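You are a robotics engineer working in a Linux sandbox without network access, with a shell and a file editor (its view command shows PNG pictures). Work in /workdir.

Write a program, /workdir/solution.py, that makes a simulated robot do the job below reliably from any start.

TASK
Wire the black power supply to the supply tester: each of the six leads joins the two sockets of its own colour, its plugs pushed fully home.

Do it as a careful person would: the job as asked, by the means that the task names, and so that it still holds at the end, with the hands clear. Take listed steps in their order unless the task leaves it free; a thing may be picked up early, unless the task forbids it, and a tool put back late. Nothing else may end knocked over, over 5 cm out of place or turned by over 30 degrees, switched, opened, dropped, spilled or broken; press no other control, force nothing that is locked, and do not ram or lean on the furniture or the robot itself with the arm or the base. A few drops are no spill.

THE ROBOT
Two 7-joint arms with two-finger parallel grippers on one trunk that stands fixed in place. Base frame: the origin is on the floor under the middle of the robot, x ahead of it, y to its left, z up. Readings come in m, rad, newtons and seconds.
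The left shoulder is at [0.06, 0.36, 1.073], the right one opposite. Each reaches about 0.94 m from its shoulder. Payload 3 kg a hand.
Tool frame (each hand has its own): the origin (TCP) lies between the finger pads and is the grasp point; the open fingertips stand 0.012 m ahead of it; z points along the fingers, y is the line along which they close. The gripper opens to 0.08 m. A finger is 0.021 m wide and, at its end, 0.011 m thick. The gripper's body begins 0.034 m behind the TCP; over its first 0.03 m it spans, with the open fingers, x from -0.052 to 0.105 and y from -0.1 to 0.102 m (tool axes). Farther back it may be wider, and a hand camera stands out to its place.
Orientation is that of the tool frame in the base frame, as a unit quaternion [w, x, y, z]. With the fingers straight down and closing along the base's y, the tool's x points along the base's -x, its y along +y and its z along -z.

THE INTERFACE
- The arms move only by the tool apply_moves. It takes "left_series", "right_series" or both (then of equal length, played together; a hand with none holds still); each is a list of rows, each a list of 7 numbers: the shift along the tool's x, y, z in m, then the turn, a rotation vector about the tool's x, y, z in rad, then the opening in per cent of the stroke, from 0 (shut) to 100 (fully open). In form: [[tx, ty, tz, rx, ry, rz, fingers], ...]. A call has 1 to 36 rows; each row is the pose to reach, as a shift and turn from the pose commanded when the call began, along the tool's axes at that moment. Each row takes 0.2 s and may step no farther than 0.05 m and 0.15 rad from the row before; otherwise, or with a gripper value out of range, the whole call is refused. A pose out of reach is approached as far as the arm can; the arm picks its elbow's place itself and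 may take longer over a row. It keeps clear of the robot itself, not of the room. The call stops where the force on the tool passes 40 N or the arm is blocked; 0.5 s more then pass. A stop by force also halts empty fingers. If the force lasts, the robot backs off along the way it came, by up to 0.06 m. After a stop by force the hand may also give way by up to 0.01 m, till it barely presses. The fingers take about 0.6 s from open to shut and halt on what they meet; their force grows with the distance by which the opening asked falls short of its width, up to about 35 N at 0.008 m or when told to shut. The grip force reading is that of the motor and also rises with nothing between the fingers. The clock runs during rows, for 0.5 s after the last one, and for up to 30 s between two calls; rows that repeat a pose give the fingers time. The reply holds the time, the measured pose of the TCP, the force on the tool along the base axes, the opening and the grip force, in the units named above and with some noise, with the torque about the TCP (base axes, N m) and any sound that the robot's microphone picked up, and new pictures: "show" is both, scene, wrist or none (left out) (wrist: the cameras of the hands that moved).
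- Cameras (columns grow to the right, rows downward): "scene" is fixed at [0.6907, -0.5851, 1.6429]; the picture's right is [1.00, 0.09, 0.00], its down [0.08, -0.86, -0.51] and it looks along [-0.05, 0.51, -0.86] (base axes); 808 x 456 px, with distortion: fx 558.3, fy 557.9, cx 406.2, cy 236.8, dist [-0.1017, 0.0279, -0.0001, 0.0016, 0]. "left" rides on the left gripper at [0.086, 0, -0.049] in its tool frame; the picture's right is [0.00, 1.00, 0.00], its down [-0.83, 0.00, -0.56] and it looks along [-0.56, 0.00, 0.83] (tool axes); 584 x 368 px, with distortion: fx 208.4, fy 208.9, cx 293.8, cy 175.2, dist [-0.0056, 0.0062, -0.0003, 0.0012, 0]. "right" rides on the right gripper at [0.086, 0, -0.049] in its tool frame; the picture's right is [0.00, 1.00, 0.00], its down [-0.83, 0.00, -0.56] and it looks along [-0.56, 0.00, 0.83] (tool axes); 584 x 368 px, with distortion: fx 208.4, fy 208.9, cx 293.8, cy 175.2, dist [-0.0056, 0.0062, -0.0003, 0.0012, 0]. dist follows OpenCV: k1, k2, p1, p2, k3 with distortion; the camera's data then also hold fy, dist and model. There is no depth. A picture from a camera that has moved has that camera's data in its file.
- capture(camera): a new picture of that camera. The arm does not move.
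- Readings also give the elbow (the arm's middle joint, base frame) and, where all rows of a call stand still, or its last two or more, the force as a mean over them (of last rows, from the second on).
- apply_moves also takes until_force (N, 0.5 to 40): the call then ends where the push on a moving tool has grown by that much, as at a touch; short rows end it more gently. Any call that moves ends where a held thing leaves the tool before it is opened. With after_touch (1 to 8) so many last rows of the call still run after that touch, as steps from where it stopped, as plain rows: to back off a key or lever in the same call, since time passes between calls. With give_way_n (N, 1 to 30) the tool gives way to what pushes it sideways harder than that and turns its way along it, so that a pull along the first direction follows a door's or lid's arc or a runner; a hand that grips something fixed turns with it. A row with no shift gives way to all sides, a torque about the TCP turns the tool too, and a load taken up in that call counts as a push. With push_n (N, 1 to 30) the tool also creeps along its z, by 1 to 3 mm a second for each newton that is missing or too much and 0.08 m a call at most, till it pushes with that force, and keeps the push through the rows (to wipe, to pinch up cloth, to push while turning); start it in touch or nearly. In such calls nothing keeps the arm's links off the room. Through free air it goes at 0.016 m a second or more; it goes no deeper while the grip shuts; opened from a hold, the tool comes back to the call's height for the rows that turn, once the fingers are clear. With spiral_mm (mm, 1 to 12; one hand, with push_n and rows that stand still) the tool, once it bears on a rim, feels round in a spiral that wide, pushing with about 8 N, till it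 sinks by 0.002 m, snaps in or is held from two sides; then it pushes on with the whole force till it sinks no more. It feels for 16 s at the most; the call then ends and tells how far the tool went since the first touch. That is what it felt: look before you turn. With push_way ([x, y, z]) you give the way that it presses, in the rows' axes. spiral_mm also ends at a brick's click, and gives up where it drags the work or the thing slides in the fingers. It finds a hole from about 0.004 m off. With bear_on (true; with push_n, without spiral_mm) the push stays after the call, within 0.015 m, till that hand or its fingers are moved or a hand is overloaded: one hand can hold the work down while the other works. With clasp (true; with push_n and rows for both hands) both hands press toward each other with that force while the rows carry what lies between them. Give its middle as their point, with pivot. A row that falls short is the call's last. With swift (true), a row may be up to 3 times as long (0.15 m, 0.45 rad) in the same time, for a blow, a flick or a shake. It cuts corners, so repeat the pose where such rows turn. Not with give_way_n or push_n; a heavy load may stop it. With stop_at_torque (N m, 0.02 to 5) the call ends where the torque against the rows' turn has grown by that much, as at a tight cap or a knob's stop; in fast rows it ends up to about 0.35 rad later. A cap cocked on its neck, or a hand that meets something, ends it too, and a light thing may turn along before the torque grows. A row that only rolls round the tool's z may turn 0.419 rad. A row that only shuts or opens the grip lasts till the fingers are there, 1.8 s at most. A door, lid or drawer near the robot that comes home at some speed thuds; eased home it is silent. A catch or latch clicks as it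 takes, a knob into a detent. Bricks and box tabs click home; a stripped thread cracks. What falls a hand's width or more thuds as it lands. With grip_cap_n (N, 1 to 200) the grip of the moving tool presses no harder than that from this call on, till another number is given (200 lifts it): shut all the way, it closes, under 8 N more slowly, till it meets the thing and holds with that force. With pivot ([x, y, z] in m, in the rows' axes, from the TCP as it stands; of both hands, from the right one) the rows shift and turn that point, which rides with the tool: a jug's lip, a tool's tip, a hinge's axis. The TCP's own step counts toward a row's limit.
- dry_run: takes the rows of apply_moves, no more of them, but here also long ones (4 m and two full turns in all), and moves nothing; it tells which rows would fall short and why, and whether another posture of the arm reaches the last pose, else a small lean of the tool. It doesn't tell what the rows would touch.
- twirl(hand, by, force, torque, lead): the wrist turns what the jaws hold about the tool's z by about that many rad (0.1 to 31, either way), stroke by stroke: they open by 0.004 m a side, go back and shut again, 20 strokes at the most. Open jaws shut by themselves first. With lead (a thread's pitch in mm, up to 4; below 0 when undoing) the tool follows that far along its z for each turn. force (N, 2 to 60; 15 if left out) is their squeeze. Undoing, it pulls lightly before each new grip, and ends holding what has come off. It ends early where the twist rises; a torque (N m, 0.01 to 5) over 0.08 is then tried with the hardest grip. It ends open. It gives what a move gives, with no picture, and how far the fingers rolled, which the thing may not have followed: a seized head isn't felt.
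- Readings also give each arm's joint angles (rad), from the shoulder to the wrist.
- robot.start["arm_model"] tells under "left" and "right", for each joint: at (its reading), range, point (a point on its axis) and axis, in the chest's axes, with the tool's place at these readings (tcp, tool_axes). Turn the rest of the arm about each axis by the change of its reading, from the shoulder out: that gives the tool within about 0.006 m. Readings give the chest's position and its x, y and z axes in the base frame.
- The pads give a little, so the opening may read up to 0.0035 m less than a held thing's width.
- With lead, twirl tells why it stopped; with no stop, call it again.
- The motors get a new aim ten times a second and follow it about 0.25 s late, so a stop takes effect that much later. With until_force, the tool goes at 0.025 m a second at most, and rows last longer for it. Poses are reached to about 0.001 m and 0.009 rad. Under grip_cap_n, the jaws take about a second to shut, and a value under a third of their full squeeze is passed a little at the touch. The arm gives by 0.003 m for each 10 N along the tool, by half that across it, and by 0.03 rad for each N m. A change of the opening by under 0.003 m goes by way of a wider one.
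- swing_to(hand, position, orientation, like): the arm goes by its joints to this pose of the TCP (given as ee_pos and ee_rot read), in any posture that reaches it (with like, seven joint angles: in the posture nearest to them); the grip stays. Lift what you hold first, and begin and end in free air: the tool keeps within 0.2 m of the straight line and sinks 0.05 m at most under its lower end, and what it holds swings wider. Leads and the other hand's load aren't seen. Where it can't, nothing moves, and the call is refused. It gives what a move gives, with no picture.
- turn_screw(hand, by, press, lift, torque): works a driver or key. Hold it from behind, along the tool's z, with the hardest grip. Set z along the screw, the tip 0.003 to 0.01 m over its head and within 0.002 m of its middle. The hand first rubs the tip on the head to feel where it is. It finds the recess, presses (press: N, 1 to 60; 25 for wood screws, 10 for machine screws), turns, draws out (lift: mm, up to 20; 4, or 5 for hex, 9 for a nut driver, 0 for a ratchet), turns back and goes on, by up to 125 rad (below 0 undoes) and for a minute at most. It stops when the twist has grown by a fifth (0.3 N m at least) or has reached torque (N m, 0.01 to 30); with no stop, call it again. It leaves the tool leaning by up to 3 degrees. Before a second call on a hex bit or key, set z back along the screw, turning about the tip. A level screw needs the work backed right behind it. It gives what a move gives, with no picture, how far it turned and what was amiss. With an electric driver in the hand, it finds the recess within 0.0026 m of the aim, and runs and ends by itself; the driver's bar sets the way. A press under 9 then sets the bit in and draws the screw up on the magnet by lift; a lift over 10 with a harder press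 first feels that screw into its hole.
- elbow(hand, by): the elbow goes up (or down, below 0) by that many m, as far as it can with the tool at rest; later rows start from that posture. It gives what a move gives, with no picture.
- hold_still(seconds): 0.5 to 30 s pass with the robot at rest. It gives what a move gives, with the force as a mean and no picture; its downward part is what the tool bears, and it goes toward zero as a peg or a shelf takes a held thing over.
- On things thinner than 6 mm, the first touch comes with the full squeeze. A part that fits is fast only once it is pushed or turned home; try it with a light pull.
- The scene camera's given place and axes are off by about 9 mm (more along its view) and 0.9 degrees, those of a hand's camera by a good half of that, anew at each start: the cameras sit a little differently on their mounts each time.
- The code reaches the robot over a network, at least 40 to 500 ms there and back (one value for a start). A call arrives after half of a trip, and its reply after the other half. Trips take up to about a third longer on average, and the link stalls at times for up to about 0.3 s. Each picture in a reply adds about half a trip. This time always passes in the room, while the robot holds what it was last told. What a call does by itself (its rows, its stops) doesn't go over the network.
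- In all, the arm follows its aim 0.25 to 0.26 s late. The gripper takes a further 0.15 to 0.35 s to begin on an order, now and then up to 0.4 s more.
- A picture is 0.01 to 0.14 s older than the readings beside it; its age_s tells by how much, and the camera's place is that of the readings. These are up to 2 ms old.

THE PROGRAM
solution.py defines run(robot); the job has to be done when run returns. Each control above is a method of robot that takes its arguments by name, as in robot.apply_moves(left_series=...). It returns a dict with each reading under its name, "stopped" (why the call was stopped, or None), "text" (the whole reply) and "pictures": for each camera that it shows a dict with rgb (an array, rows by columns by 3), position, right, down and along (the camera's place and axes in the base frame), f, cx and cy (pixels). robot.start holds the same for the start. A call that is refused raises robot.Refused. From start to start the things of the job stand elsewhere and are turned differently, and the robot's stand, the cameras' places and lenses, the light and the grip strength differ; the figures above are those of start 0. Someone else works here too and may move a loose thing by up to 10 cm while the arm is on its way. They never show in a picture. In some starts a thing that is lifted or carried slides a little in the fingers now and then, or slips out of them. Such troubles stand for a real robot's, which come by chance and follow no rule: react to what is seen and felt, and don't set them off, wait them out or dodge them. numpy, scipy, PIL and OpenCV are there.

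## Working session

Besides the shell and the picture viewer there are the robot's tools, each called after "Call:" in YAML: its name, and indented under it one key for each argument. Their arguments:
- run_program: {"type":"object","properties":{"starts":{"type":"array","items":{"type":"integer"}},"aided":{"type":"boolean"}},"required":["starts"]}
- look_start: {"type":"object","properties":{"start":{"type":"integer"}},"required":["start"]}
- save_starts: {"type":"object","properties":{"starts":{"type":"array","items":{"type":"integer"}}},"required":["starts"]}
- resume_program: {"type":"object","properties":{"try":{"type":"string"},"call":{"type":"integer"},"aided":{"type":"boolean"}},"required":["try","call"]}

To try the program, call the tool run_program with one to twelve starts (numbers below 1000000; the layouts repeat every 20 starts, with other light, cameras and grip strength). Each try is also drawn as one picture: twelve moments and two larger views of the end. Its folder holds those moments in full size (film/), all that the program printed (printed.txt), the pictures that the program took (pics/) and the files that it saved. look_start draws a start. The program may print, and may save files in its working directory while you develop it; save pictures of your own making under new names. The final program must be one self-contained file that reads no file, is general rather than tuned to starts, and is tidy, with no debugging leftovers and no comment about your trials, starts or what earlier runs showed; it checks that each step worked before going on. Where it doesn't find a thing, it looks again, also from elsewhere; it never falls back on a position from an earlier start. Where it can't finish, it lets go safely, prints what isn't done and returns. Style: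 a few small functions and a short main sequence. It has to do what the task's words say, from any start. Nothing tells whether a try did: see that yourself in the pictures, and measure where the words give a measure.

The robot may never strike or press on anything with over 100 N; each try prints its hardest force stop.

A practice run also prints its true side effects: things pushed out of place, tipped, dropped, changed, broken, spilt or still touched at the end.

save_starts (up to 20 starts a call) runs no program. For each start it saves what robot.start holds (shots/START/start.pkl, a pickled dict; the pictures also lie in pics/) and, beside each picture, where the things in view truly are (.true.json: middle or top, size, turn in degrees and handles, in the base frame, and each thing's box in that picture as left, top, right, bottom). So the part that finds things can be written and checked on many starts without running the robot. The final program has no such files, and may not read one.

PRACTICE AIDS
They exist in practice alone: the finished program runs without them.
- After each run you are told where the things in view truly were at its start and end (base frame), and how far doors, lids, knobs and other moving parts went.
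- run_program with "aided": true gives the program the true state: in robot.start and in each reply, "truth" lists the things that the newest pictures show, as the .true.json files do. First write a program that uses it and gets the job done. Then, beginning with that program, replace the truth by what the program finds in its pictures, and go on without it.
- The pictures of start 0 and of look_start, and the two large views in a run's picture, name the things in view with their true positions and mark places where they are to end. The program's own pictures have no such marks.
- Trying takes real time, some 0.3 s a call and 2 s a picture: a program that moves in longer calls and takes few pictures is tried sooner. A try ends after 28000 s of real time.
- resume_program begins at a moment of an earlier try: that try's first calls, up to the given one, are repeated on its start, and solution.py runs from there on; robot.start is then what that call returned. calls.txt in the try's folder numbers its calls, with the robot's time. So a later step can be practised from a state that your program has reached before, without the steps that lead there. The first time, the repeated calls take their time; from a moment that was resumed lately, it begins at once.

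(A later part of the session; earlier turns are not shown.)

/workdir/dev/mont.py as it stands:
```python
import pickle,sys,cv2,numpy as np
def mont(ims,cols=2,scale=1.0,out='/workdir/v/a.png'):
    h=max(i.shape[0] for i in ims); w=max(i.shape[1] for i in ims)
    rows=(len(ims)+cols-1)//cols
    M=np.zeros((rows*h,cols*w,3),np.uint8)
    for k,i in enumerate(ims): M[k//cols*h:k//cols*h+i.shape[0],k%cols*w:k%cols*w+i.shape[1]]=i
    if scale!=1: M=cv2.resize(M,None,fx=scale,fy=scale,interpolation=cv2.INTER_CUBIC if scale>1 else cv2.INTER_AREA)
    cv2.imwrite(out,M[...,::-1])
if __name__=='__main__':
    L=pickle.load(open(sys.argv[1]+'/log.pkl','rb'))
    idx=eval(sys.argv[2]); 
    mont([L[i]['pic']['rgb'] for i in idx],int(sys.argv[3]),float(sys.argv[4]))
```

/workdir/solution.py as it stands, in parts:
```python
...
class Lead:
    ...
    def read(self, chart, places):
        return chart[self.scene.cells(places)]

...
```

```bash
cd /workdir; wc -l src/*.py; cat dev/mk; cat dev/x_rock.py; cat dev/hook.py
```

```text
   135 src/a_head.py
   142 src/b_arm.py
   160 src/c_view.py
   108 src/d_panel.py
   100 src/e_plug.py
   329 src/f_bench.py
   142 src/g_crew.py
   173 src/h_lead.py
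    75 src/i_grasp.py
   211 src/j_plan.py
   322 src/k_steps.py
  1897 total
#!/bin/bash
cd /workdir; cat src/[a-z]_*.py "$@" dev/hook.py > solution.py

_pick0, _n = pick, [0]
def pick(arm, bench, end, grip, tried):
    _n[0] += 1
    d = (12, -12, 16, 8, -8, 20, -16)[(_n[0] + int(abs(bench.frame[0, 3]) * 1000)) % 7]
    t = int(np.clip(30 + d, 10, 50))
    held = _pick0(arm, bench, end, grip._replace(tilt=t), tried)
    note('DELTA', end.colour, t - 30)
    return shift(*held[:3, 3]) @ np.linalg.inv(lean(30))
def run(robot):
    crew = Crew(robot)
    attempts, tried = collections.Counter(), collections.defaultdict(list)
    global LIMIT_T
    LIMIT_T = 800
    for c in (('white',) if int(abs(crew.bench.frame[0, 3]) * 1000) % 3 == 0 else ()) + ('purple', 'yellow', 'blue'):
        wire(crew, (c,), attempts, tried)

# ================================================================ DEV HOOKS
import pickle as _pickle, time as _time, traceback as _tb
LOG = []
LIMIT_T, LIMIT_S = 3000, 20
NOW = {}
_View_init = View.__init__
def _init(self, picture, mount=np.zeros(6), tool=None, width=0.08):
    _View_init(self, picture, mount, tool, width)
    self.index = len(LOG)
    LOG.append(dict(pic=picture, mount=mount, tool=tool, width=width, truth=NOW.get('truth'), tag='>'.join(f.name for f in _tb.extract_stack()[-5:-1]), time=NOW.get('time'), call=NOW.get('n')))
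View.__init__ = _init
np.set_printoptions(suppress=True, linewidth=200)
NOTES = []
print = lambda *a: None
def note(*a):
    NOTES.append(' '.join(map(str, ['[%s %.0f v%d]' % (NOW.get('n'), NOW.get('time', 0), len(LOG) - 1), *[np.round(x, 4) if isinstance(x, (np.ndarray, float, np.floating)) else x for x in a]])))
def truth_error(colour, plug):
    T = [t for t in NOW.get('truth') or [] if t['name'] == colour + ' plug']
    if not T: return ''
    t = min(T, key=lambda t: np.linalg.norm(t['centre'] - plug[:3, 3]))
    e = vector_of(between(level(t['centre'], np.radians(t['yaw'] + 90)) @ shift(0.0125), plug))
    return 'err %s %.0f tilt %s' % ((e[:3] * 1000).round(1), np.degrees(e[5]), t['tilt'])
class Spy:
    def __init__(self, robot):
        self.r, self.start, self.Refused = robot, robot.start, robot.Refused
        NOW.update(n=0, time=robot.start['time'], truth=robot.start.get('truth'))
    def __getattr__(self, name):
        def call(**kw):
            r = getattr(self.r, name)(**kw)
            NOW['n'] += 1
            if NOW['time'] > LIMIT_T or sum('SETBACK' in l for l in NOTES) > LIMIT_S: raise RuntimeError('dev limit')
            NOW['time'] = r.get('time', NOW['time'])
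            if r.get('truth'): NOW['truth'] = r['truth']
            if name != 'dry_run' and (r.get('stopped') or r.get('heard')):
                note('  ', name, r.get('heard'), str(r.get('stopped'))[:110], [l[:80] for l in r['text'].split('\n') if 'first touch' in l])
            return r
        return call
SCENES = []
_Scene_init = Scene.__init__
def _sinit(self, bench, views):
    _Scene_init(self, bench, views)
    SCENES.append(dict(views=[v.index for v in views], panels=dict(bench.panels), filled=set(bench.filled), tray=list(bench.tray), mat=np.packbits(bench.mat)))
    note('SCENE', len(SCENES) - 1, len(self.points))
Scene.__init__ = _sinit
_run = run
def run(robot):
    t = _time.process_time()
    try:
        _run(Spy(robot))
    except Exception:
        note('CRASH', _tb.format_exc()[-600:] if 'dev limit' not in _tb.format_exc() else 'limit')
    finally:
        note('cpu', _time.process_time() - t)
        open('notes.txt', 'w').write('\n'.join(NOTES) + '\n')
        for e in LOG:
            e['pic'] = dict(e['pic'], rgb=cv2.imencode('.png', e['pic']['rgb'])[1])
        for k in range(0, len(LOG), 60):
            _pickle.dump(LOG[k:k + 60], open('log%02d.pkl' % (k // 60), 'wb'))
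        _pickle.dump(SCENES, open('scenes.pkl', 'wb'))
def plan_note(move):
    SCENES[-1]['move'] = dict({k: tuple(v) if isinstance(v, tuple) else v for k, v in move._asdict().items()}, kind=type(move).__name__)
```

```bash
cd /workdir; cat src/k_steps.py
```

```text
# ---------------------------------------------------------------- steps

def survey(crew, middle):
    """Look at the bench from all round a spot on it, and bring what is known up to date."""
    bench = crew.bench
    for y, size in sorted(grid(np.arange(-0.1, 0.21, 0.05), (1, 0.7)), key=lambda tour: abs(tour[0] - middle) - 0.2 * tour[1]):
        poses = [bench.frame @ shift(x, y + size * side, 0.2) @ lean(tilt) for x, side, tilt in TOUR]
        arm = crew.approach(poses)
        if arm:
            break
    else:
        raise Setback("no arm can look over the bench")
    views = [arm.look(goal) for goal in poses]
    note("SURVEY", middle, y, size, arm.side)
    for view in views[2:4]:
        bench.find_tray(view)
    for device in DEVICES:
        if any(bench.track(view, device) for view in views[1:3]):
            bench.check_seated(views, device)
    crew.scene = Scene(bench, views)
    crew.whereabouts = {colour: crew.scene.whereabouts(colour) for colour in COLOURS}
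    return crew.scene


def pinch(arm, tool, opening, tolerance):
    """Lower the fingers to within a tolerance of a grasp and shut them; returns the width."""
    arm.opening = opening
    over = shift(z=0.022) @ tool
    arm.go(raised(over, arm.aim[2, 3]), rest=1)
    arm.go(over, until_force=5)
    arm.settle(over)
    goal = shift(z=-0.022) @ arm.aim
    free = arm.move(goal, stride=0.003, until_force=7)
    short = arm.pose[2, 3] - tool[2, 3]
    note("pinch", opening, free, vector_of(between(tool, arm.pose))[:3], arm.pose[2, 3], arm.reading("ft_force"))
    if short > tolerance:
        raise Setback("the fingers came down on something")
    if not free:
        arm.go(shift(z=max(0.0, short - 0.002)) @ goal)
    return arm.grip(0)


def release(arm, margin, *way_out):
    arm.grip(float(arm.reading("width")) + 2 * margin)
    arm.move(*way_out)


def let_go(arm, bench):
    """Open the fingers a little, rise off the bench, and open them wide so that no cable stays between them."""
    release(arm, 0.005, shift(z=0.02) @ arm.aim)
    arm.grip(max(arm.opening, 0.035))
    arm.move(raised(arm.aim, bench.height + SAFE))


def lower(arm, tool):
    """Bring what the fingers hold down to a pose of the tool, as far as it goes freely."""
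    if not arm.move(tool, until_force=4):
        arm.move(shift(z=tool[2, 3] - arm.aim[2, 3]) @ arm.aim, until_force=4)


def tug(tried):
    """The pull (N) at which to give up moving a lead: little at first, as it may be caught on one that is home."""
    return min(2.4 + 0.2 * len(tried), 4.5)


def haul(crew, move, tried):
    """Move a lead by its cable; tells whether an arm could reach it."""
    bench, (_, end, k, opening, route, _) = crew.bench, move
    arm = crew.approach([raised(route[0], bench.height + CARRY)] + route)
    if not arm:
        return False
    note("HAUL", end.colour, k, move.cost, vector_of(bench.local(route[0] @ lean(0)))[[0, 1, 5]].round(3), "to", vector_of(bench.local(route[-1] @ lean(0)))[[0, 1, 5]].round(3), "lift", tip_height(bench, route[2]))
    plan_note(move)
    tried.append(pose(end.trail[k]))
    view = arm.look()
    if sample(np.uint8(grown(view.mask(end.colour), 4)), view.project(end.trail[k - 1:k + 2])).sum() < 2:
        raise Setback(f"the {end.colour} cable is no longer where it was")
    width = pinch(arm, route[0], opening, 0.007)
    note("  width", width)
    if not 0.001 < width < 0.0075:
        let_go(arm, bench)
        raise Setback(f"the fingers missed the {end.colour} cable")
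    free = arm.move(*route[1:-1], until_force=tug(tried))
    note("  hauled", free, arm.reading("ft_force"), arm.reading("width"))
    lower(arm, route[-1] if free else shift(z=route[-1][2, 3] - arm.aim[2, 3]) @ arm.aim)
    let_go(arm, bench)
    return True


def dodge(arm, tool, grip):
    """Take a plug by its upper half, slide it away from a cable beside it and take it lower down; returns the width."""
    width = pinch(arm, shift(z=0.006) @ tool, grip.opening, 0.004)
    arm.go(arm.aim @ shift(y=grip.dodge), until_force=3)
    arm.grip(width + 0.005)
    arm.move(shift(z=-0.006) @ arm.aim, stride=0.003, until_force=5)
    note("DODGE", width, arm.pose[2, 3] - tool[2, 3])
    return arm.grip(0)


def topple(arm, side):
    """Push the top of a plug that stands on edge between the fingers over to one side."""
    note("TOPPLE", side)
    arm.grip(0.03)
    arm.move(shift(z=0.013) @ arm.aim, shift(z=0.016) @ arm.aim @ shift(y=0.028 * side), until_force=4)


def pick(arm, bench, end, grip, tried):
    """Take hold of a plug from above it; returns the plug's pose in the hand."""
    colour = end.colour
    plugs = [plug for plug, _ in bench.loose_plugs(arm.look(), colour)]
    plug = min(plugs, key=lambda other: distance(other, end.plug), default=None)
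    if plug is None or distance(plug, end.plug) > 0.007 or abs(heading_of(between(end.plug, plug))) > 0.25:
        raise Setback(f"the {colour} plug is not where it was")
    tool = plug @ grip_on(grip.tilt) @ grip.aside
    width = dodge(arm, tool, grip) if grip.dodge else pinch(arm, tool, grip.opening, 0.008)
    note("  width", width, WIDTH[colour], bench.flat(arm.reading("elbow")).real)
    if not -0.003 < width - WIDTH[colour] < 0.0005:
        if -0.002 < width - THICK < 0.0005:
            topple(arm, (-1) ** len(tried))
        let_go(arm, bench)
        raise Setback(f"the fingers closed to {width:.4f} m on the {colour} plug")
    held = between(arm.pose, plug)
    return shift(held[0, 3], 0, held[2, 3]) @ np.linalg.inv(lean(grip.tilt))


def check_hold(view, colour, held, tolerance):
    """The plug's pose in the hand; the picture overrules the grasp where they differ by over the tolerance."""
    if abs(view.width - WIDTH[colour]) > 0.004:
        raise Setback(f"the {colour} plug slipped out of the fingers")
    plug, share = fit_plug(view, colour, view.tool @ held, (0.003, 0.001, 0.003, 0.01, 0.08, 0.02), reaches=(12, 6, 3, 2))
    change = vector_of(between(view.tool @ held, plug))
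    note("hold", share, (change[:3] * 1000).round(1), np.degrees(change[3:]).round(1), truth_error(colour, view.tool @ held))
    if share < 0.25:
        raise Setback(f"the {colour} plug sits askew in the fingers")
    slide = change[:3] * (1, 0, 1) + (0, 0, 0.0015)
    return held @ pose(slide) if share > 0.5 and np.linalg.norm(slide) > tolerance else held


def push(arm, socket, colour, goals, **search):
    """Push along a socket's axis while the tool goes through the goals."""
    way = socket[:3, 0] @ arm.aim[:3, :3]
    arm.move(*goals, rest=3, push_n=(24 if colour == "white" else 18) + 6 * ("spiral_mm" not in search), push_way=way.tolist(), **search)


def rock(arm, socket, colour, held):
    """Push on a plug that has wedged at a slant while the hand rocks about its front; tells whether it latched."""
    for pitch, yaw, rise in ROCKING:
        front = level((arm.pose @ held)[:3, 3], heading_of(socket))
        push(arm, socket, colour, [shift(z=rise) @ front @ pose(turn=(0, -pitch, yaw)) @ between(front, arm.aim)], stride=0.002)
        note("rocked", arm.heard("snap"), (pitch, yaw, rise), vector_of(between(socket, arm.pose @ held)), arm.reading("ft_force") @ socket[:3, :3])
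        if arm.heard("snap"):
            arm.relax()
            return True
    return False


def push_home(arm, socket, colour, held, search):
    """Set the plug before its socket, feel for the opening and push; tells whether it latched."""
    ready = socket @ shift(-NOSE - 0.004) @ np.linalg.inv(held)
    over = pose(-0.004 * socket[:3, 0]) @ ready
    arm.go(raised(over, arm.aim[2, 3]), over, until_force=6)
    arm.go(ready)
    arm.settle(ready)
    note("ready", vector_of(between(socket, arm.pose @ held)), arm.reading("ft_force"))
    push(arm, socket, colour, [arm.aim], spiral_mm=search)
    note("pushed", arm.heard("snap"), vector_of(between(socket, arm.pose @ held)), arm.reading("ft_force") @ socket[:3, :3])
    return arm.heard("snap") or between(socket, arm.pose @ held)[0, 3] > -0.0078 and rock(arm, socket, colour, held)


def leave(arm, bench, socket):
    release(arm, 0.003, raised(pose(-0.008 * socket[:3, 0]) @ arm.aim, bench.height + SAFE))


def plug_in(arm, bench, device, colour, held):
    """Carry a held plug to its socket, push it home and let go."""
    for tolerance, search in ((0.004, 4), (0.002, 6)):
        sighting = sighting_pose(bench, bench.socket(device, colour))
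        view = arm.look(raised(arm.aim, bench.height + CARRY), sighting, until_force=5)
        note("sight", arm.reading("ft_force"), arm.reading("width"))
        held = check_hold(view, colour, held, tolerance)
        if not bench.track(view, device):
            raise Setback(f"the {device}'s sockets cannot be made out")
        socket = bench.socket(device, colour)
        if push_home(arm, socket, colour, held, search):
            bench.panels[device] = bench.panels[device] @ shift(between(socket, arm.pose @ held)[0, 3])
            bench.filled.add((device, colour))
            return leave(arm, bench, socket)
        arm.go(pose(-0.025 * socket[:3, 0]) @ arm.aim, stride=0.013)
    raise Setback(f"the {colour} plug does not latch in the {device}")


@contextlib.contextmanager
def holding(arm, bench, colour, held, refuge):
    """If anything goes wrong meanwhile, lay the plug in the hand down at a refuge on the bench."""
    try:
        yield
    except TROUBLE:
        tool = shift(z=0.001) @ refuge @ np.linalg.inv(held)
        if arm.reading("width") > WIDTH[colour] - 0.004:
            arm.move(*(raised(point, bench.height + CARRY) for point in (arm.aim, tool)), until_force=6)
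            lower(arm, tool)
        let_go(arm, bench)
        raise


def connect(crew, move, tried):
    """Pick up a plug and plug it in; tells whether an arm could reach it."""
    bench, (_, end, device, grip, detour, _) = crew.bench, move
    arm = crew.approach(carry_route(bench, end.plug, bench.socket(device, end.colour), grip.tilt, [detour]))
    if not arm:
        return False
    note("PICK", end.colour, device, move.cost, vector_of(bench.local(end.plug))[[0, 1, 5]].round(3), grip.tilt, grip.cost, "via", bench.local(detour)[:2, 3].round(3))
    plan_note(move)
    tried.append(end.plug)
    held = pick(arm, bench, end, grip, tried)
    with holding(arm, bench, end.colour, held, end.plug):
        arm.go(raised(arm.aim, bench.height + CARRY), detour, until_force=tug(tried) + 0.5)
        plug_in(arm, bench, device, end.colour, held)
    return True


def straighten(crew, device, colour, skew, draw):
    """Rock a cocked plug home, or draw it out and plug it in anew; tells whether a hand could get at it."""
    bench, socket = crew.bench, crew.bench.socket(device, colour)
    plug = socket @ shift(-0.002, np.clip(skew / 2, -0.005, 0.005))
    grips = [grip for grip in plug_grips(crew.scene, colour, plug) if grip.cost < 1 and not grip.dodge]
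    grip = min(grips, key=lambda grip: grip.cost, default=None)
    arm = grip and crew.approach(carry_route(bench, plug, socket, grip.tilt))
    note("RESEAT", device, colour, skew, draw, bool(grip), bool(arm))
    if not arm:
        return False
    held = np.linalg.inv(grip_on(grip.tilt))
    width = pinch(arm, plug @ grip_on(grip.tilt) @ grip.aside, grip.opening, 0.004)
    arm.go(pose(-between(socket, arm.pose @ held)[1, 3] * socket[:3, 1]) @ arm.aim)
    if draw:
        arm.move(pose(-0.014 * socket[:3, 0]) @ arm.aim, stride=0.004, rest=1)
    note("  RESEAT", width, arm.heard("pop"), arm.reading("ft_force"), vector_of(between(socket, arm.pose @ held)))
    if arm.heard("pop"):
        bench.filled.remove((device, colour))
        with holding(arm, bench, colour, held, shift(z=bench.height + THICK / 2 - socket[2, 3]) @ socket @ shift(-0.07)):
            arm.go(pose(-0.012 * socket[:3, 0]) @ arm.aim)
            plug_in(arm, bench, device, colour, held)
    else:
        turns = np.sign(skew) * np.array([0, 0.07, -0.04, 0.07, 0])
        push(arm, socket, colour, [socket @ level((0, 0, 0), turn) @ between(socket, arm.aim) for turn in turns], stride=0.002)
        note("  RESEAT pushed", arm.reading("ft_force"), vector_of(between(socket, arm.pose @ held)))
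        arm.relax()
        leave(arm, bench, socket)
    return True


def inspect(crew, repairs):
    """Look along both panels and set right the plugs that a tug at their leads has cocked."""
    for middle in (0.2, -0.03):
        for _ in range(5):
            try:
                scene = survey(crew, middle)
                skews = {place: scene.skew(*place) for place in sorted(crew.bench.filled) if repairs[place] < 3}
                note("SKEWS", {place[0][0] + place[1][0]: round(float(skew) * 1000, 1) for place, skew in skews.items()})
                for place in (place for place in skews if abs(skews[place]) > 0.004):
                    repairs[place] += 1
                    if straighten(crew, *place, skews[place], repairs[place] > 1):
                        break
                else:
                    break
            except TROUBLE as setback:
                recover(crew, setback)


def recover(crew, setback):
    note("SETBACK", setback, "" if isinstance(setback, Setback) else _tb.format_exc()[-500:])
    print(f"Trying again: {setback}.")
    crew.withdraw()


def advance(crew, colour, tried, setbacks):
    """Look at a lead; plug in one of its ends, or else bring it to where one can be picked up."""
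    for _ in range(2):
        middle = crew.whereabouts.get(colour, 0.25)
        scene = survey(crew, 0.6 * middle + 0.08 * np.sin(2 * setbacks))
        if abs(crew.whereabouts[colour] - middle) < 0.12:
            break
    lead = Lead(scene, colour)
    note("ENDS", colour, [(end.first, end.plug is not None, seen_from(crew.bench.frame, end.trail[0])[:2].round(3).tolist(), "".join(".#"[int(c)] for c in end.covered)) for end in lead.ends])
    for move in moves(crew, lead, tried):
        if move.cost > 0.9 + 0.4 * setbacks:
            raise Setback(f"no good way shows to get at the {colour} lead")
        if (connect if isinstance(move, Carry) else haul)(crew, move, tried):
            crew.whereabouts[colour] = np.median(lead.rod.nodes(move.shape).imag)
            return
    raise Setback(f"no arm can get at the {colour} lead")


def wire(crew, colours, attempts, tried):
    """Work on leads in their order until they are in; one that takes many attempts has to wait for the others."""
    setbacks = 0
    while setbacks < 16 and (waiting := [colour for colour in colours if crew.bench.missing(colour) and attempts[colour] < 30]):
        colour = min(waiting, key=lambda colour: (colour in UPPER, attempts[colour] // 12))
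        attempts[colour] += 1
        try:
            advance(crew, colour, tried[colour], setbacks)
            setbacks = 0
        except TROUBLE as setback:
            recover(crew, setback)
            setbacks += 1


def run(robot):
    try:
        crew = Crew(robot)
    except Setback as setback:
        return print(f"Nothing is wired: {setback}.")
    attempts, repairs, tried = collections.Counter(), collections.Counter(), collections.defaultdict(list)
    for colours in (LOWER, COLOURS, COLOURS, COLOURS):
        if any(crew.bench.missing(colour) for colour in colours):
            wire(crew, colours, attempts, tried)
            inspect(crew, repairs)
    crew.withdraw()
    note("DONE", len(crew.bench.filled), [(colour, crew.bench.missing(colour)) for colour in COLOURS if crew.bench.missing(colour)])
    for colour in COLOURS:
        for device in crew.bench.missing(colour):
            print(f"Not done: the {colour} lead is not plugged into the {device}.")
```

```bash
cd /workdir; dev/mk dev/x_rock.py && python -c "import ast;ast.parse(open('solution.py').read())"; cat src/a_head.py src/b_arm.py; cat dev/smoke.py
```

```text
"""Wire the power supply to the supply tester with six colour-coded leads.

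Poses are 4x4 matrices in the base frame. A plug, a socket and a panel have x pointing the way a
plug goes in, y to the left and z up; a plug's origin is the front of its body, so a plug that is
home has the pose of its socket. The hand holds a plug by its sides, leaning back with its camera
ahead, which keeps the palm off the panel and the camera above the device.
"""
import collections
import contextlib
import functools
import itertools

import cv2
import numpy as np
from scipy import fft, ndimage
from scipy.optimize import least_squares
from scipy.spatial import cKDTree
from scipy.spatial.transform import Rotation

LOWER, UPPER = ("white", "blue", "green"), ("yellow", "purple", "red")  # the supply's rows; the upper bars the lower
COLOURS = LOWER + UPPER
HUES = dict(blue=220, green=135, red=2, yellow=48, purple=272)
MAT_TINT = np.array([0.83, 1.0, 0.95])
BARE, HIDDEN = -1, -2
BENCH_HEIGHT = 0.74  # nominal; measured from the sockets

WIDTH = dict(white=0.045, blue=0.016, green=0.016, red=0.023, yellow=0.020, purple=0.023)
NOSE_HEIGHT = dict(white=0.0085, blue=0.0085, green=0.0085, red=0.006, yellow=0.0085, purple=0.006)
CABLE = dict(white=0.006, blue=0.004, green=0.004, red=0.004, yellow=0.004, purple=0.004)
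BODY, NOSE, FAN, THICK = 0.024, 0.009, 0.012, 0.015
PLUG, LEAD, STEP = NOSE + BODY + FAN, 0.495, 0.008  # lengths of a plug, a whole lead and a step along it
SHORT = 12  # steps from a plug's nose within which its cable is stiff enough to carry it
FRAME_RIM, FRAME_HEIGHT = 0.005, 0.023

# Depth, width and height of each device, and its sockets as (y, z) on the panel.
DEVICES = dict(
    supply=dict(size=(0.14, 0.148, 0.085), sockets=dict(
        white=(0.045, 0.0255), blue=(-0.0115, 0.0255), green=(-0.0525, 0.0255),
        yellow=(0.048, 0.0655), red=(0.0, 0.0655), purple=(-0.048, 0.0655))),
    tester=dict(size=(0.16, 0.286, 0.108), sockets=dict(
        white=(0.1125, 0.0355), blue=(0.0555, 0.0355), yellow=(0.0135, 0.0355),
        red=(-0.0285, 0.0355), green=(-0.0705, 0.0355), purple=(-0.1125, 0.0355))))
TRAY_HEIGHT, WALL = 0.04, 0.17  # the wall's least distance behind the panels

# The palm, the camera and the housing opposite it, each as its ranges of x, y and z in the tool frame.
HAND = np.array([[(-0.0315, 0.0315), (-0.103, 0.103), (-0.11, -0.034)],
                 [(0.078, 0.105), (-0.022, 0.022), (-0.09, -0.034)],
                 [(-0.052, -0.031), (-0.025, 0.025), (-0.08, -0.034)]])
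WRIST = np.array([(0.13 * np.cos(turn), 0.13 * np.sin(turn), -0.17) for turn in np.arange(0, 6.2, 0.26)])  # the ring it may fill
FINGER_HALF, FINGER_THICK, FINGER_TIP = 0.0105, 0.0145, 0.012
KNEE = 0.0125  # how much thicker a finger is further up
FINGER_ROOM = FINGER_THICK + 0.002  # the gap that a finger needs, as the pictures measure it
CARRY, SAFE = 0.11, 0.15  # heights of the tool over the bench
TOUR = ((-0.13, 0.06, 15), (-0.19, 0.14, 30), (-0.3, 0.03, 30), (-0.22, -0.13, 20), (-0.14, -0.08, 15))  # x, y, tilt
ROCKING = ((0, 0, 0), (0.1, 0, 0), (0.12, 0, 0), (-0.2, 0, 0), (-0.04, 0, 0.003), (0, 0, 0.003),
           (0.02, 0.06, -0.005), (0, -0.12, 0), (0, 0.06, 0))  # steps of leaning back, turning and rising


class Setback(Exception):
    """A step did not work out; the caller looks again and retries."""


TROUBLE = (Setback, ValueError, IndexError)  # the last two arise where pictures show too little to compute with


# ---------------------------------------------------------------- geometry

def pose(position=(0, 0, 0), turn=(0, 0, 0)):
    matrix = np.eye(4)
    matrix[:3, :3] = Rotation.from_rotvec(turn).as_matrix()
    matrix[:3, 3] = position
    return matrix


def shift(x=0.0, y=0.0, z=0.0):
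    return pose((x, y, z))


def level(position, heading):
    return pose(position, (0, 0, heading))


def heading_of(matrix):
    return np.arctan2(matrix[1, 0], matrix[0, 0])


def vector_of(matrix):
    return np.r_[matrix[:3, 3], Rotation.from_matrix(matrix[:3, :3]).as_rotvec()]


def nudged(matrix, step):
    return matrix @ pose(step[:3], step[3:6])


def raised(matrix, height):
    return shift(z=max(0.0, height - matrix[2, 3])) @ matrix


def distance(a, b):
    return np.linalg.norm(a[:3, 3] - b[:3, 3])


def between(a, b):
    return np.linalg.inv(a) @ b


def carry(matrix, points):
    return np.asarray(points, float) @ matrix[:3, :3].T + matrix[:3, 3]


def seen_from(matrix, points):
    return carry(np.linalg.inv(matrix), points)


def grid(*axes):
    return np.array(list(itertools.product(*axes)), float)


def ramp(value, full, none):
    """1 at full and beyond, falling to 0 at none."""
    return np.clip((value - none) / (full - none), 0, 1)


def lean(tilt):
    """The tool pointing down with its camera ahead, leaning back by tilt (degrees)."""
    return pose(turn=Rotation.from_euler("YX", (-tilt, 180), degrees=True).as_rotvec())


def path(start, end, stride, turn):
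    """Evenly spaced poses after start, up to end, at most stride (m) and turn (rad) apart."""
    step = vector_of(between(start, end))
    count = max(1, int(np.ceil(max(np.linalg.norm(step[:3]) / stride, np.linalg.norm(step[3:]) / turn))))
    return [nudged(start, step * k / count) for k in range(1, count + 1)]


# ---------------------------------------------------------------- arms

class Chain:
    """Kinematics of one arm, solved for many poses at once."""

    def __init__(self, start, side):
        model, chest = start["arm_model"][side], np.array(start["chest position"])
        self.zero, self.limits = np.array(model["at"]), np.array(model["range"])
        self.points, self.axes = np.array(model["point"]) + chest, np.array(model["axis"])
        self.tip, self.tool = np.array(model["tcp"]) + chest, np.array(model["tool_axes"]).T

    def forward(self, joints):
        """Tool position and axes, and the points and axes of the joints, for rows of angles."""
        turn, offset = np.tile(np.eye(3), (len(joints), 1, 1)), np.zeros((len(joints), 3))
        points, axes = [], []
        for point, axis, angle in zip(self.points, self.axes, (joints - self.zero).T):
            points.append(turn @ point + offset)
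            axes.append(turn @ axis)
            turn = turn @ Rotation.from_rotvec(np.outer(angle, axis)).as_matrix()
            offset = points[-1] - turn @ point
        return turn @ self.tip + offset, turn @ self.tool, np.stack(points, 1), np.stack(axes, 1)

    def solve(self, goals, joints, rounds=40):
        """Joint angles for each goal, and the room (rad) they leave; below 0 if out of reach."""
        low, high = self.limits.T
        for k in range(rounds):
            tip, tool, points, axes = self.forward(joints)
            twist = Rotation.from_matrix(goals[:, :3, :3] @ tool.transpose(0, 2, 1)).as_rotvec()
            error = np.c_[goals[:, :3, 3] - tip, 0.3 * twist]
            columns = np.concatenate([np.cross(axes, tip[:, None] - points), 0.3 * axes], 2)
            jacobian = columns.transpose(0, 2, 1)
            inverse = columns @ np.linalg.inv(jacobian @ columns + 1e-4 * np.eye(6))
            ease = 0.2 * (np.exp((low - joints) / 0.25) - np.exp((joints - high) / 0.25))
            ease[:, 2] -= 0.04 * joints[:, 2]
            ease *= k < rounds - 5
            step = ease + (inverse @ (error[..., None] - jacobian @ ease[..., None]))[..., 0]
            step /= np.maximum(1, np.abs(step).max(1, keepdims=True) / 0.3)
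            joints = np.clip(joints + step, low, high)
        room = np.minimum(joints - low, high - joints).min(1)
        room = np.minimum(room, joints[:, 3] - 0.5)
        room = np.minimum(room, 1.4 - np.abs(joints[:, 2]))
        return joints, np.where(np.linalg.norm(error, axis=1) < 0.001, room, -1.0)

    def postures(self, goals):
        """Solutions for each goal from each way of twisting the wrist: (goals, ways, ...)."""
        seeds = np.array([(0, 0.7, 0, 1.8, *wrist) for wrist in
                          ((-1, 0.7, -1), (1, 0.7, -1), (-1, 0.7, -2.9), (1, 0.7, 1.4), (2.3, -0.3, 0.9), (-2, -0.3, -1.5))])
        joints, room = self.solve(np.repeat(goals, len(seeds), 0), np.tile(seeds, (len(goals), 1)))
        return joints.reshape(len(goals), -1, 7), room.reshape(len(goals), -1)

    def follow(self, joints, poses):
        """Where rows of angles end up along a chain of poses, and the least room on the way."""
        least = np.full(len(joints), np.inf)
        for start, end in zip(poses, poses[1:]):
            for goal in path(start, end, 0.1, 0.3):
                joints, room = self.solve(np.tile(goal, (len(joints), 1, 1)), joints, 12)
                least = np.minimum(least, room)
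        return joints, least


class Arm:
    """One arm with its gripper and camera."""

    def __init__(self, robot, side):
        self.robot, self.side, self.reply = robot, side, robot.start
        self.chain = Chain(robot.start, side)
        self.aim, self.opening = self.pose, 0.08
        self.mount = np.zeros(6)
        self.calibrated = False

    def reading(self, name):
        return np.array(self.reply[f"{self.side}_{name}"], float)

    @property
    def pose(self):
        turn = Rotation.from_quat(np.roll(self.reading("ee_rot"), -1))
        return pose(self.reading("ee_pos"), turn.as_rotvec())

    def heard(self, sound):
        return sound in str(self.reply.get("heard"))

    def order(self, control, **arguments):
        try:
            self.reply = getattr(self.robot, control)(**arguments)
        except self.robot.Refused as refusal:
            raise Setback(f"the {self.side} arm refused a move: {refusal}")

    def rows(self, poses):
        fingers = float(np.clip(self.opening / 0.0008, 0, 100))
        return {f"{self.side}_series": [[*vector_of(between(self.aim, p)).tolist(), fingers] for p in poses]}

    def move(self, *goals, stride=0.045, rest=0, **options):
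        """Go through the goals in straight lines; tells whether the last one was commanded."""
        poses = []
        for start, end in zip((self.aim,) + goals, goals):
            poses += path(start, end, stride, min(0.14, 5 * stride + 0.02))
        poses += poses[-1:] * rest
        for first in range(0, len(poses), 36):
            part = poses[first:first + 36]
            self.order("apply_moves", **self.rows(part), **options)
            if self.reply["stopped"] or "push_n" in options:
                self.aim = self.pose
                return False
            self.aim = part[-1]
        return True

    def go(self, *goals, **options):
        if not self.move(*goals, **options):
            raise Setback(f"the {self.side} arm was stopped: {self.reply['stopped']}")

    def settle(self, goal, tolerance=0.0004):
        """Trim away what the joints' friction leaves between the tool and its goal."""
        for _ in range(3):
            error = between(self.pose, goal)
            if np.linalg.norm(error[:3, 3]) < tolerance or np.linalg.norm(error[:3, 3]) > 0.008:
                break
            self.go(self.aim @ error, rest=1)

    def relax(self):
        """Give way to the force on the tool."""
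        self.move(pose(0.0002 * self.reading("ft_force")) @ self.aim)
        self.aim = self.pose

    def grip(self, opening):
        self.opening = opening
        if not self.move(self.aim, rest=2):
            self.move(shift(z=0.001) @ self.aim, rest=2)
        return float(self.reading("width"))

    def swing(self, goal, joints):
        turn = np.roll(Rotation.from_matrix(goal[:3, :3]).as_quat(), 1)
        self.order("swing_to", hand=self.side, position=goal[:3, 3].tolist(), orientation=turn.tolist(), like=joints.tolist())
        self.aim = self.pose if self.reply["stopped"] else goal

    def look(self, *goals, **options):
        """Go through the goals, come to rest and take a picture."""
        if goals:
            self.go(*goals, **options)
        self.go(self.aim, show="wrist")
        return View(self.reply["pictures"][self.side], self.mount, self.pose, self.reading("width"))


from lib import *
import lib, traceback as _t
lib._tb=_t
lib.note=lambda *a: print(*[np.round(x,3) if isinstance(x,(np.ndarray,float)) else x for x in a]) if a[0].strip().split()[0] in ('RESEAT','SETBACK','PICK','HAUL','DONE','SKEWS','pushed') else None
run_,k=sys.argv[1].split(':'); crew,sc=load_scene(run_,int(k)); POP=[0]
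class Mock:
    Refused=KeyError
    def __init__(s,st): s.r=dict(st); s.r['stopped']=None
    def put(s,h,P): s.r[h+'_ee_pos']=P[:3,3]; s.r[h+'_ee_rot']=np.roll(Rotation.from_matrix(P[:3,:3]).as_quat(),1)
    def apply_moves(s,left_series=None,right_series=None,**kw):
        h='left' if left_series else 'right'; rows=np.array(left_series or right_series); assert len(rows)<=36
        d=np.diff(np.r_[[np.zeros(7)],rows],axis=0); assert np.linalg.norm(d[:,:3],axis=1).max()<=.05
        s.put(h,nudged(rpose(s.r,h),rows[-1,:6])); s.r[h+'_width']=max(rows[-1,6]*.0008,s.w)
        s.r['heard']='snap' if 'spiral_mm' in kw else 'pop' if POP[0] else None
        a=[a for a in crew.arms if a.side==h][0]; s.r[h+'_joint angles']=a.chain.solve(rpose(s.r,h)[None],np.array([s.r[h+'_joint angles']]))[0][0]
        return dict(s.r)
    def swing_to(s,hand,position,orientation,like): s.r[hand+'_ee_pos']=position; s.r[hand+'_ee_rot']=orientation; s.r[hand+'_joint angles']=like; return dict(s.r)
m=Mock(crew.arms[0].reply); m.w=.0443
for a in crew.arms: a.robot=m; a.calibrated=True
def look(self,*g,**o):
    if g: self.go(*g,**o)
    return sc.views[1]
Arm.look=look
def sv(crew,middle): crew.scene=sc; return sc
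lib.survey=sv; lib.check_hold=lambda v,c,h,t:h; Bench.track=lambda *a:True
rep=collections.Counter(); inspect(crew,rep); POP[0]=1; inspect(crew,collections.Counter({('tester','white'):2})); POP[0]=0
m.w=.0195; wire(crew,('yellow',),collections.Counter(yellow=27),collections.defaultdict(list))
m.w=.0035; wire(crew,('red',),collections.Counter(red=28),collections.defaultdict(list))
```

```bash
cd /workdir; cat src/g_crew.py src/i_grasp.py
```

```text
# ---------------------------------------------------------------- two arms at one bench

class Reach:
    """The different postures in which the arms reach each of some poses with room to spare."""

    def __init__(self, arms, poses):
        self.ways = []
        for arm in arms:
            joints, room = arm.chain.postures(poses)
            repeated = np.triu(np.abs(joints[:, :, None] - joints[:, None]).max(3) < 0.4, 1).any(1)
            self.ways += [(arm.chain, *way) for way in zip(joints.swapaxes(0, 1), ((room > 0.08) & ~repeated).T)]
        self.found = np.any([usable for _, _, usable in self.ways], 0)

    def onward(self, starts, goals):
        """Whether an arm can go on from the poses with these numbers to the goals."""
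        fine = np.zeros(len(goals), bool)
        for chain, joints, usable in self.ways:
            rows = np.flatnonzero(usable[starts] & ~fine)
            if len(rows):
                fine[rows] = chain.solve(goals[rows], joints[starts[rows]], 16)[1] > 0.06
        return fine


class Crew:
    """Both arms; one works over the bench while the other waits by its shoulder."""

    LOOKOUTS = ((0.45, 0.0, 0.0), (0.45, -0.3, 1.2), (0.45, -0.3, -1.2), (0.35, -0.1, 2.4))
    SIGHTS = ((-0.16, 0.05, 0.13, -22, 45), (-0.16, -0.05, 0.13, 22, 45), (-0.15, 0.0, 0.10, 0, 55),
              (-0.21, 0.05, 0.16, 0, 40), (-0.17, 0.0, 0.22, 0, 25))

    def __init__(self, robot):
        self.arms = [Arm(robot, side) for side in ("left", "right")]
        self.active, self.scene, self.whereabouts = None, None, {}
        pictures = robot.start["pictures"]
        views = [View(pictures[arm.side], arm.mount, arm.pose) for arm in self.arms[::-1]]
        self.bench = Bench(self.find_tester(views + [View(pictures["scene"])]))

    def find_tester(self, views):
        """A first idea of where the tester stands, from the given pictures or else from further ones."""
        arm = self.arms[1]
        more = (arm.look(level((x, y, 1.2), turn) @ pose(turn=(0, np.pi, 0))) for x, y, turn in self.LOOKOUTS)
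        for view in itertools.chain(views, more):
            panel, score = search_panel(view, "tester", BENCH_HEIGHT)
            if score > 0.7:
                return panel
        raise Setback("the tester is nowhere to be seen")

    def aloft(self, tool):
        """The tool drawn up and away from the wall, where the arm can swing."""
        back = min(0.0, -0.12 - self.bench.local(tool)[0, 3])
        return pose(back * self.bench.frame[:3, 0]) @ raised(tool, self.bench.height + 0.22)

    def route(self, start, goal):
        if distance(start, goal) < 0.001:
            return [goal]
        return [raised(tool, self.bench.height + SAFE) for tool in (start, goal)] + [goal]

    def plan(self, poses, arms=None):
        """The arm that best follows a chain of poses, and the posture it must swing to first, if any."""
        options = []
        for arm in sorted(arms or self.arms, key=lambda arm: arm is not self.active):
            entry = self.aloft(poses[0])
            starts, room = (part[0] for part in arm.chain.postures(entry[None]))
            joints, least = arm.chain.follow(starts, [entry, poses[0]])
            ways = list(zip(starts, joints, np.minimum(room, least), [0.1 * (arm is self.active)] * len(starts)))
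            if arm is self.active:
                joints, least = arm.chain.follow(arm.reading("joint angles")[None], [arm.aim] + self.route(arm.aim, poses[0]))
                ways.append((None, joints[0], least[0], 0.2))
            ways = [way for way in ways if way[2] > 0.02]
            ahead = arm.chain.follow(np.array([way[1] for way in ways]), poses)[1] if ways else []
            options += [(min(room, least, 0.3) + bonus, arm, start)
                        for (start, _, room, bonus), least in zip(ways, ahead) if least > 0.02]
            if options and max(option[0] for option in options) > 0.3:
                break
        return max(options, key=lambda option: option[0])[1:] if options else None

    def withdraw(self):
        """Lift the working hand clear of the leads."""
        if self.active:
            self.active.move(raised(self.active.aim, self.bench.height + SAFE))
            self.active.opening = 0.08

    def park(self, arm):
        postures = np.array([[turn, -0.8, 0, 2.35, 0, 1.55, -0.8] for turn in np.arange(-0.6, 1.3, 0.1)])
        tips, tools = arm.chain.forward(postures)[:2]
        k = np.argmax(carry(np.linalg.inv(self.bench.frame), tips)[:, 0] < -0.04)
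        arm.move(raised(arm.aim, self.bench.height + SAFE), self.aloft(arm.aim))
        arm.swing(pose(tips[k], Rotation.from_matrix(tools[k]).as_rotvec()), postures[k])

    def travel(self, arm, start, goal):
        """Take an arm to a goal, by way of a swing to the start posture if there is one."""
        if arm is not self.active:
            self.park(self.arms[arm is self.arms[0]])
            self.active = arm
        if start is not None:
            arm.move(raised(arm.aim, self.bench.height + SAFE), self.aloft(arm.aim))
            arm.swing(self.aloft(goal), start)
        arm.go(*self.route(arm.aim, goal))
        note("travel", arm.side, start is not None, distance(arm.pose, goal), arm.reading("joint angles").round(1))
        if distance(arm.pose, goal) > 0.01:
            raise Setback(f"the {arm.side} arm fell short of its goal")
        if self.bench.flat(arm.reading("elbow")).real > WALL - 0.12:
            note("ELBOW", self.bench.flat(arm.reading("elbow")).real)
            arm.order("elbow", hand=arm.side, by=0.1)
            note("ELBOW then", self.bench.flat(arm.reading("elbow")).real, distance(arm.pose, goal), arm.reading("joint angles").round(1))

    def approach(self, poses):
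        """Bring a suitable arm, its camera measured, to the first pose of a chain; None if none can follow it."""
        plan = self.plan(poses)
        if plan and not plan[0].calibrated:
            self.calibrate(plan[0])
            plan = self.plan(poses)
        if plan:
            self.travel(*plan, poses[0])
            return plan[0]

    def calibrate(self, arm):
        """Look at the panels from several sides to learn how the hand's camera sits."""
        bench, views = self.bench, []
        middle = np.clip(bench.local(pose(arm.chain.points[0]))[1, 3] - 0.45, 0.07, 0.17)
        for x, y, z, turn, tilt in self.SIGHTS:
            goal = bench.frame @ level((x, middle + y, z), np.radians(turn)) @ lean(tilt)
            plan = self.plan([goal], [arm])
            if plan:
                self.travel(*plan, goal)
                views.append(arm.look())
        if len(views) < 2:
            raise Setback(f"the {arm.side} arm cannot get a look at the panels")
        for device in DEVICES:
            panel, score = max((search_panel(view, device, bench.height) for view in views), key=lambda match: match[1])
            if score > 0.7 or device not in bench.panels and score > 0.4:
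                bench.panels[device] = panel
        if len(bench.panels) < len(DEVICES):
            raise Setback("the supply is nowhere to be seen")
        panels, error = fit_mount(views, bench.panels, bench.filled, not any(a.calibrated for a in self.arms))
        note("mount", arm.side, len(views), arm.mount, error, [vector_of(p)[[0, 1, 2, 5]].round(4) for p in panels.values()])
        if error > 0.34:
            arm.mount[:] = 0
            raise Setback(f"the {arm.side} camera's pictures of the panels do not agree")
        bench.panels, arm.calibrated = panels, True


# ---------------------------------------------------------------- grasps

Grip = collections.namedtuple("Grip", "cost tilt aside opening dodge")  # dodge: how far to slide the plug aside first


def grip_on(tilt):
    """The tool in the frame of the plug that it holds."""
    return shift(-0.0165, 0, 0.008) @ lean(tilt)


def sighting_pose(bench, socket):
    """Where the camera sees both a socket and the plug in the hand."""
    return raised(socket @ shift(-0.12) @ lean(32), bench.height + CARRY)


def carry_route(bench, plug, socket, tilt, detour=()):
    """The poses that the tool goes through from above a plug to its socket."""
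    tool = plug @ grip_on(tilt)
    above = raised(tool, bench.height + CARRY)
    return [above, tool, above, *detour, sighting_pose(bench, socket), socket @ grip_on(tilt)]


def straddle(leeway, width, most):
    """The sideways shift and the opening that put each finger midway between a thing and its neighbour."""
    play = np.clip((leeway - width / 2 - FINGER_ROOM) / 2, 0.002, most)
    return shift(y=(play[0] - play[1]) / 2), width + play.sum()


def plug_grips(scene, colour, plug):
    """The ways to take a plug where it is; a finger may land on a cable, and at a cost the hand may press a stiff one."""
    half, grips = WIDTH[colour] / 2, []
    x, y, _ = seen_from(plug, scene.points).T
    wanted = scene.own(colour) & (np.abs(y) < half + 0.006) & (-0.07 < x) & (x < NOSE + 0.005)
    for tilt in (30, 35, 40):
        tool = plug @ grip_on(tilt)
        leeway = scene.leeway(tool, ~wanted, knee=0)
        aside, opening = straddle(leeway, 2 * half, 0.006)
        tips, knees = (scene.leeway(tool, ~wanted, True, knee).min() - half - FINGER_ROOM for knee in (0, KNEE))
        note("  grips", tilt, leeway - half, tips, knees, scene.crushes(tool, wanted), scene.bench.clearance(tool @ aside, opening))
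        dodge = 0.012 * np.sign(leeway[0] - leeway[1]) * (leeway.min() < half + 0.005)
        roomy = leeway.min() > half + 0.005 or leeway.max() > half + FINGER_ROOM + 0.012
        if roomy and tips > 0 and scene.bench.clearance(tool @ aside, opening) > 0.002:
            cost = 0.5 * ramp(knees, -0.008, -0.001) + 0.15 * bool(dodge) + 1.2 * scene.crushes(tool, wanted)
            grips.append(Grip(cost, tilt, aside, opening, dodge))
    return grips


def pinch_on(bench, spot, tilt):
    """The tool with a spot of cable between its fingertips, as deep as the bench allows."""
    tool = spot @ lean(tilt) @ shift(0.0002 * tilt, 0, -0.004)
    return shift(z=max(0.0, 0.0004 - tip_height(bench, tool))) @ tool


def tip_height(bench, tool):
    return carry(tool, (-FINGER_HALF, 0, FINGER_TIP))[2] - bench.height


def cable_holds(scene, end, k):
    """Ways to pinch a cable at its k-th point, as (cost, tool, opening), the most natural first."""
    bench, way = scene.bench, end.trail[k - 2] - end.trail[k + 2]
    wanted = scene.own(end.colour) & (cKDTree(end.trail[k - 3:k + 5]).query(scene.points, distance_upper_bound=0.007)[0] < 1)
    if np.linalg.norm(way[:2]) < 2.5 * STEP or wanted.sum() < 10:
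        return
    for turn, tilt, flip in itertools.product((0, -25, 25), (12, 24, 0, 36), (0, 180)):
        tool = pinch_on(bench, level(end.trail[k], np.arctan2(way[1], way[0]) + np.radians(flip + turn)), tilt)
        askew, width = abs(heading_of(bench.local(tool))), CABLE[end.colour] + 0.0003 * abs(turn)
        leeway = scene.leeway(tool, ~wanted) if askew < 2.0 else np.zeros(2)
        aside, opening = straddle(leeway, width, 0.008)
        spare = leeway.min() - width / 2 - FINGER_ROOM
        aloft = (end.trail[k, 2] > bench.height + 0.006 and leeway.min() > width / 2 + 0.004
                 and scene.leeway(tool, ~wanted, firm=True).min() > width / 2 + FINGER_ROOM)
        if (spare > 0.001 or aloft) and bench.clearance(tool @ aside, opening) > 0.003 and not scene.crushes(tool, wanted):
            yield 0.0006 * abs(turn) + 0.01 * askew + 4 * max(0.0, 0.01 - spare), tool @ aside, opening
```

```bash
cd /workdir; python -m pyflakes solution.py 2>/dev/null | head; cat dev/lib.py | head -40; nproc
```

```text
import os,glob,sys,pickle,json,time
sys.path.insert(0,'/workdir/dev')
from mont import mont
exec(compile(''.join(open(f).read() for f in sorted(glob.glob('/workdir/src/[a-z]_*.py'))),'sol','exec'))
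PAL=np.array([dict(white=[255,255,255],blue=[40,90,255],green=[0,200,0],red=[255,0,0],yellow=[255,220,0],purple=[170,50,220])[c] for c in COLOURS]+[[90,40,40],[30,30,30]],np.uint8)
def note(*a): print(*a)
def truth_error(*a): return ''
def labimg(v): return PAL[v.labels]
def start(i): return pickle.load(open(f'/workdir/shots/{i}/start.pkl','rb'))
def rpose(r,h):
    return pose(r[h+'_ee_pos'],Rotation.from_quat(np.roll(r[h+'_ee_rot'],-1)).as_rotvec())
def loadlog(run):
    L=[e for f in sorted(glob.glob(f'/workdir/runs/{run}/log*.pkl')) for e in pickle.load(open(f,'rb'))]
    for e in L: e['pic']=dict(e['pic'],rgb=cv2.imdecode(e['pic']['rgb'],1))
    return L
def view_of(e,mount=None): return View(e['pic'],e['mount'] if mount is None else mount,e['tool'],e['width'])
def truth_plugs(truth,colour):
    return [level(t['centre'],np.radians(t['yaw']+90))@shift(0.0125) for t in truth if t['name']==colour+' plug']
def draw_plug(img,v,colour,plug,k=1,col=(0,255,255)):
    for part in plug_parts(colour):
        h=cv2.convexHull(np.round((v.project(carry(plug,part))*k+(k-1)/2)*16).astype(np.int32))
        cv2.polylines(img,[h],True,col,1,cv2.LINE_AA,4)
class FakeRobot:
    def __init__(s,i): s.start=start(i%20)
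def fake_crew(i,tester,supply,filled=()):
    c=Crew(FakeRobot(i)); c.bench.panels=dict(tester=level(tester[:3],tester[3]),supply=level(supply[:3],supply[3])); c.bench.filled=set(filled); return c
np.set_printoptions(suppress=True,linewidth=200,precision=3)
def draw_scene(scene,trails=(),plugs=(),tools=(),k=1000):
    F=scene.bench.frame; pts=seen_from(F,scene.points); col=scene.colours.astype(int)
    im=np.zeros((int(.48*k)+int(.13*k),int(.82*k),3),np.uint8)+40
    px=lambda p:(int((0.41-p[1])*k),int((0.13-p[0])*k))
    o=np.argsort(pts[:,2])
    for p,c in zip(pts[o],col[o]):
        s=0.45+0.55*min(1,p[2]/0.05)
        cv2.circle(im,px(p),1,(PAL[c]*s).tolist(),-1)
        cv2.circle(im,(px(p)[0],int((.6-p[2])*k)),1,PAL[c].tolist(),-1)
    for foot,size in scene.bench.cases():
        c=seen_from(F,carry(foot,np.array([(-.5,-.5,0),(.5,-.5,0),(.5,.5,0),(-.5,.5,0)])*size))
        cv2.polylines(im,[np.array([px(p) for p in c])],True,(150,150,150),1)
    for t in trails:
2
```

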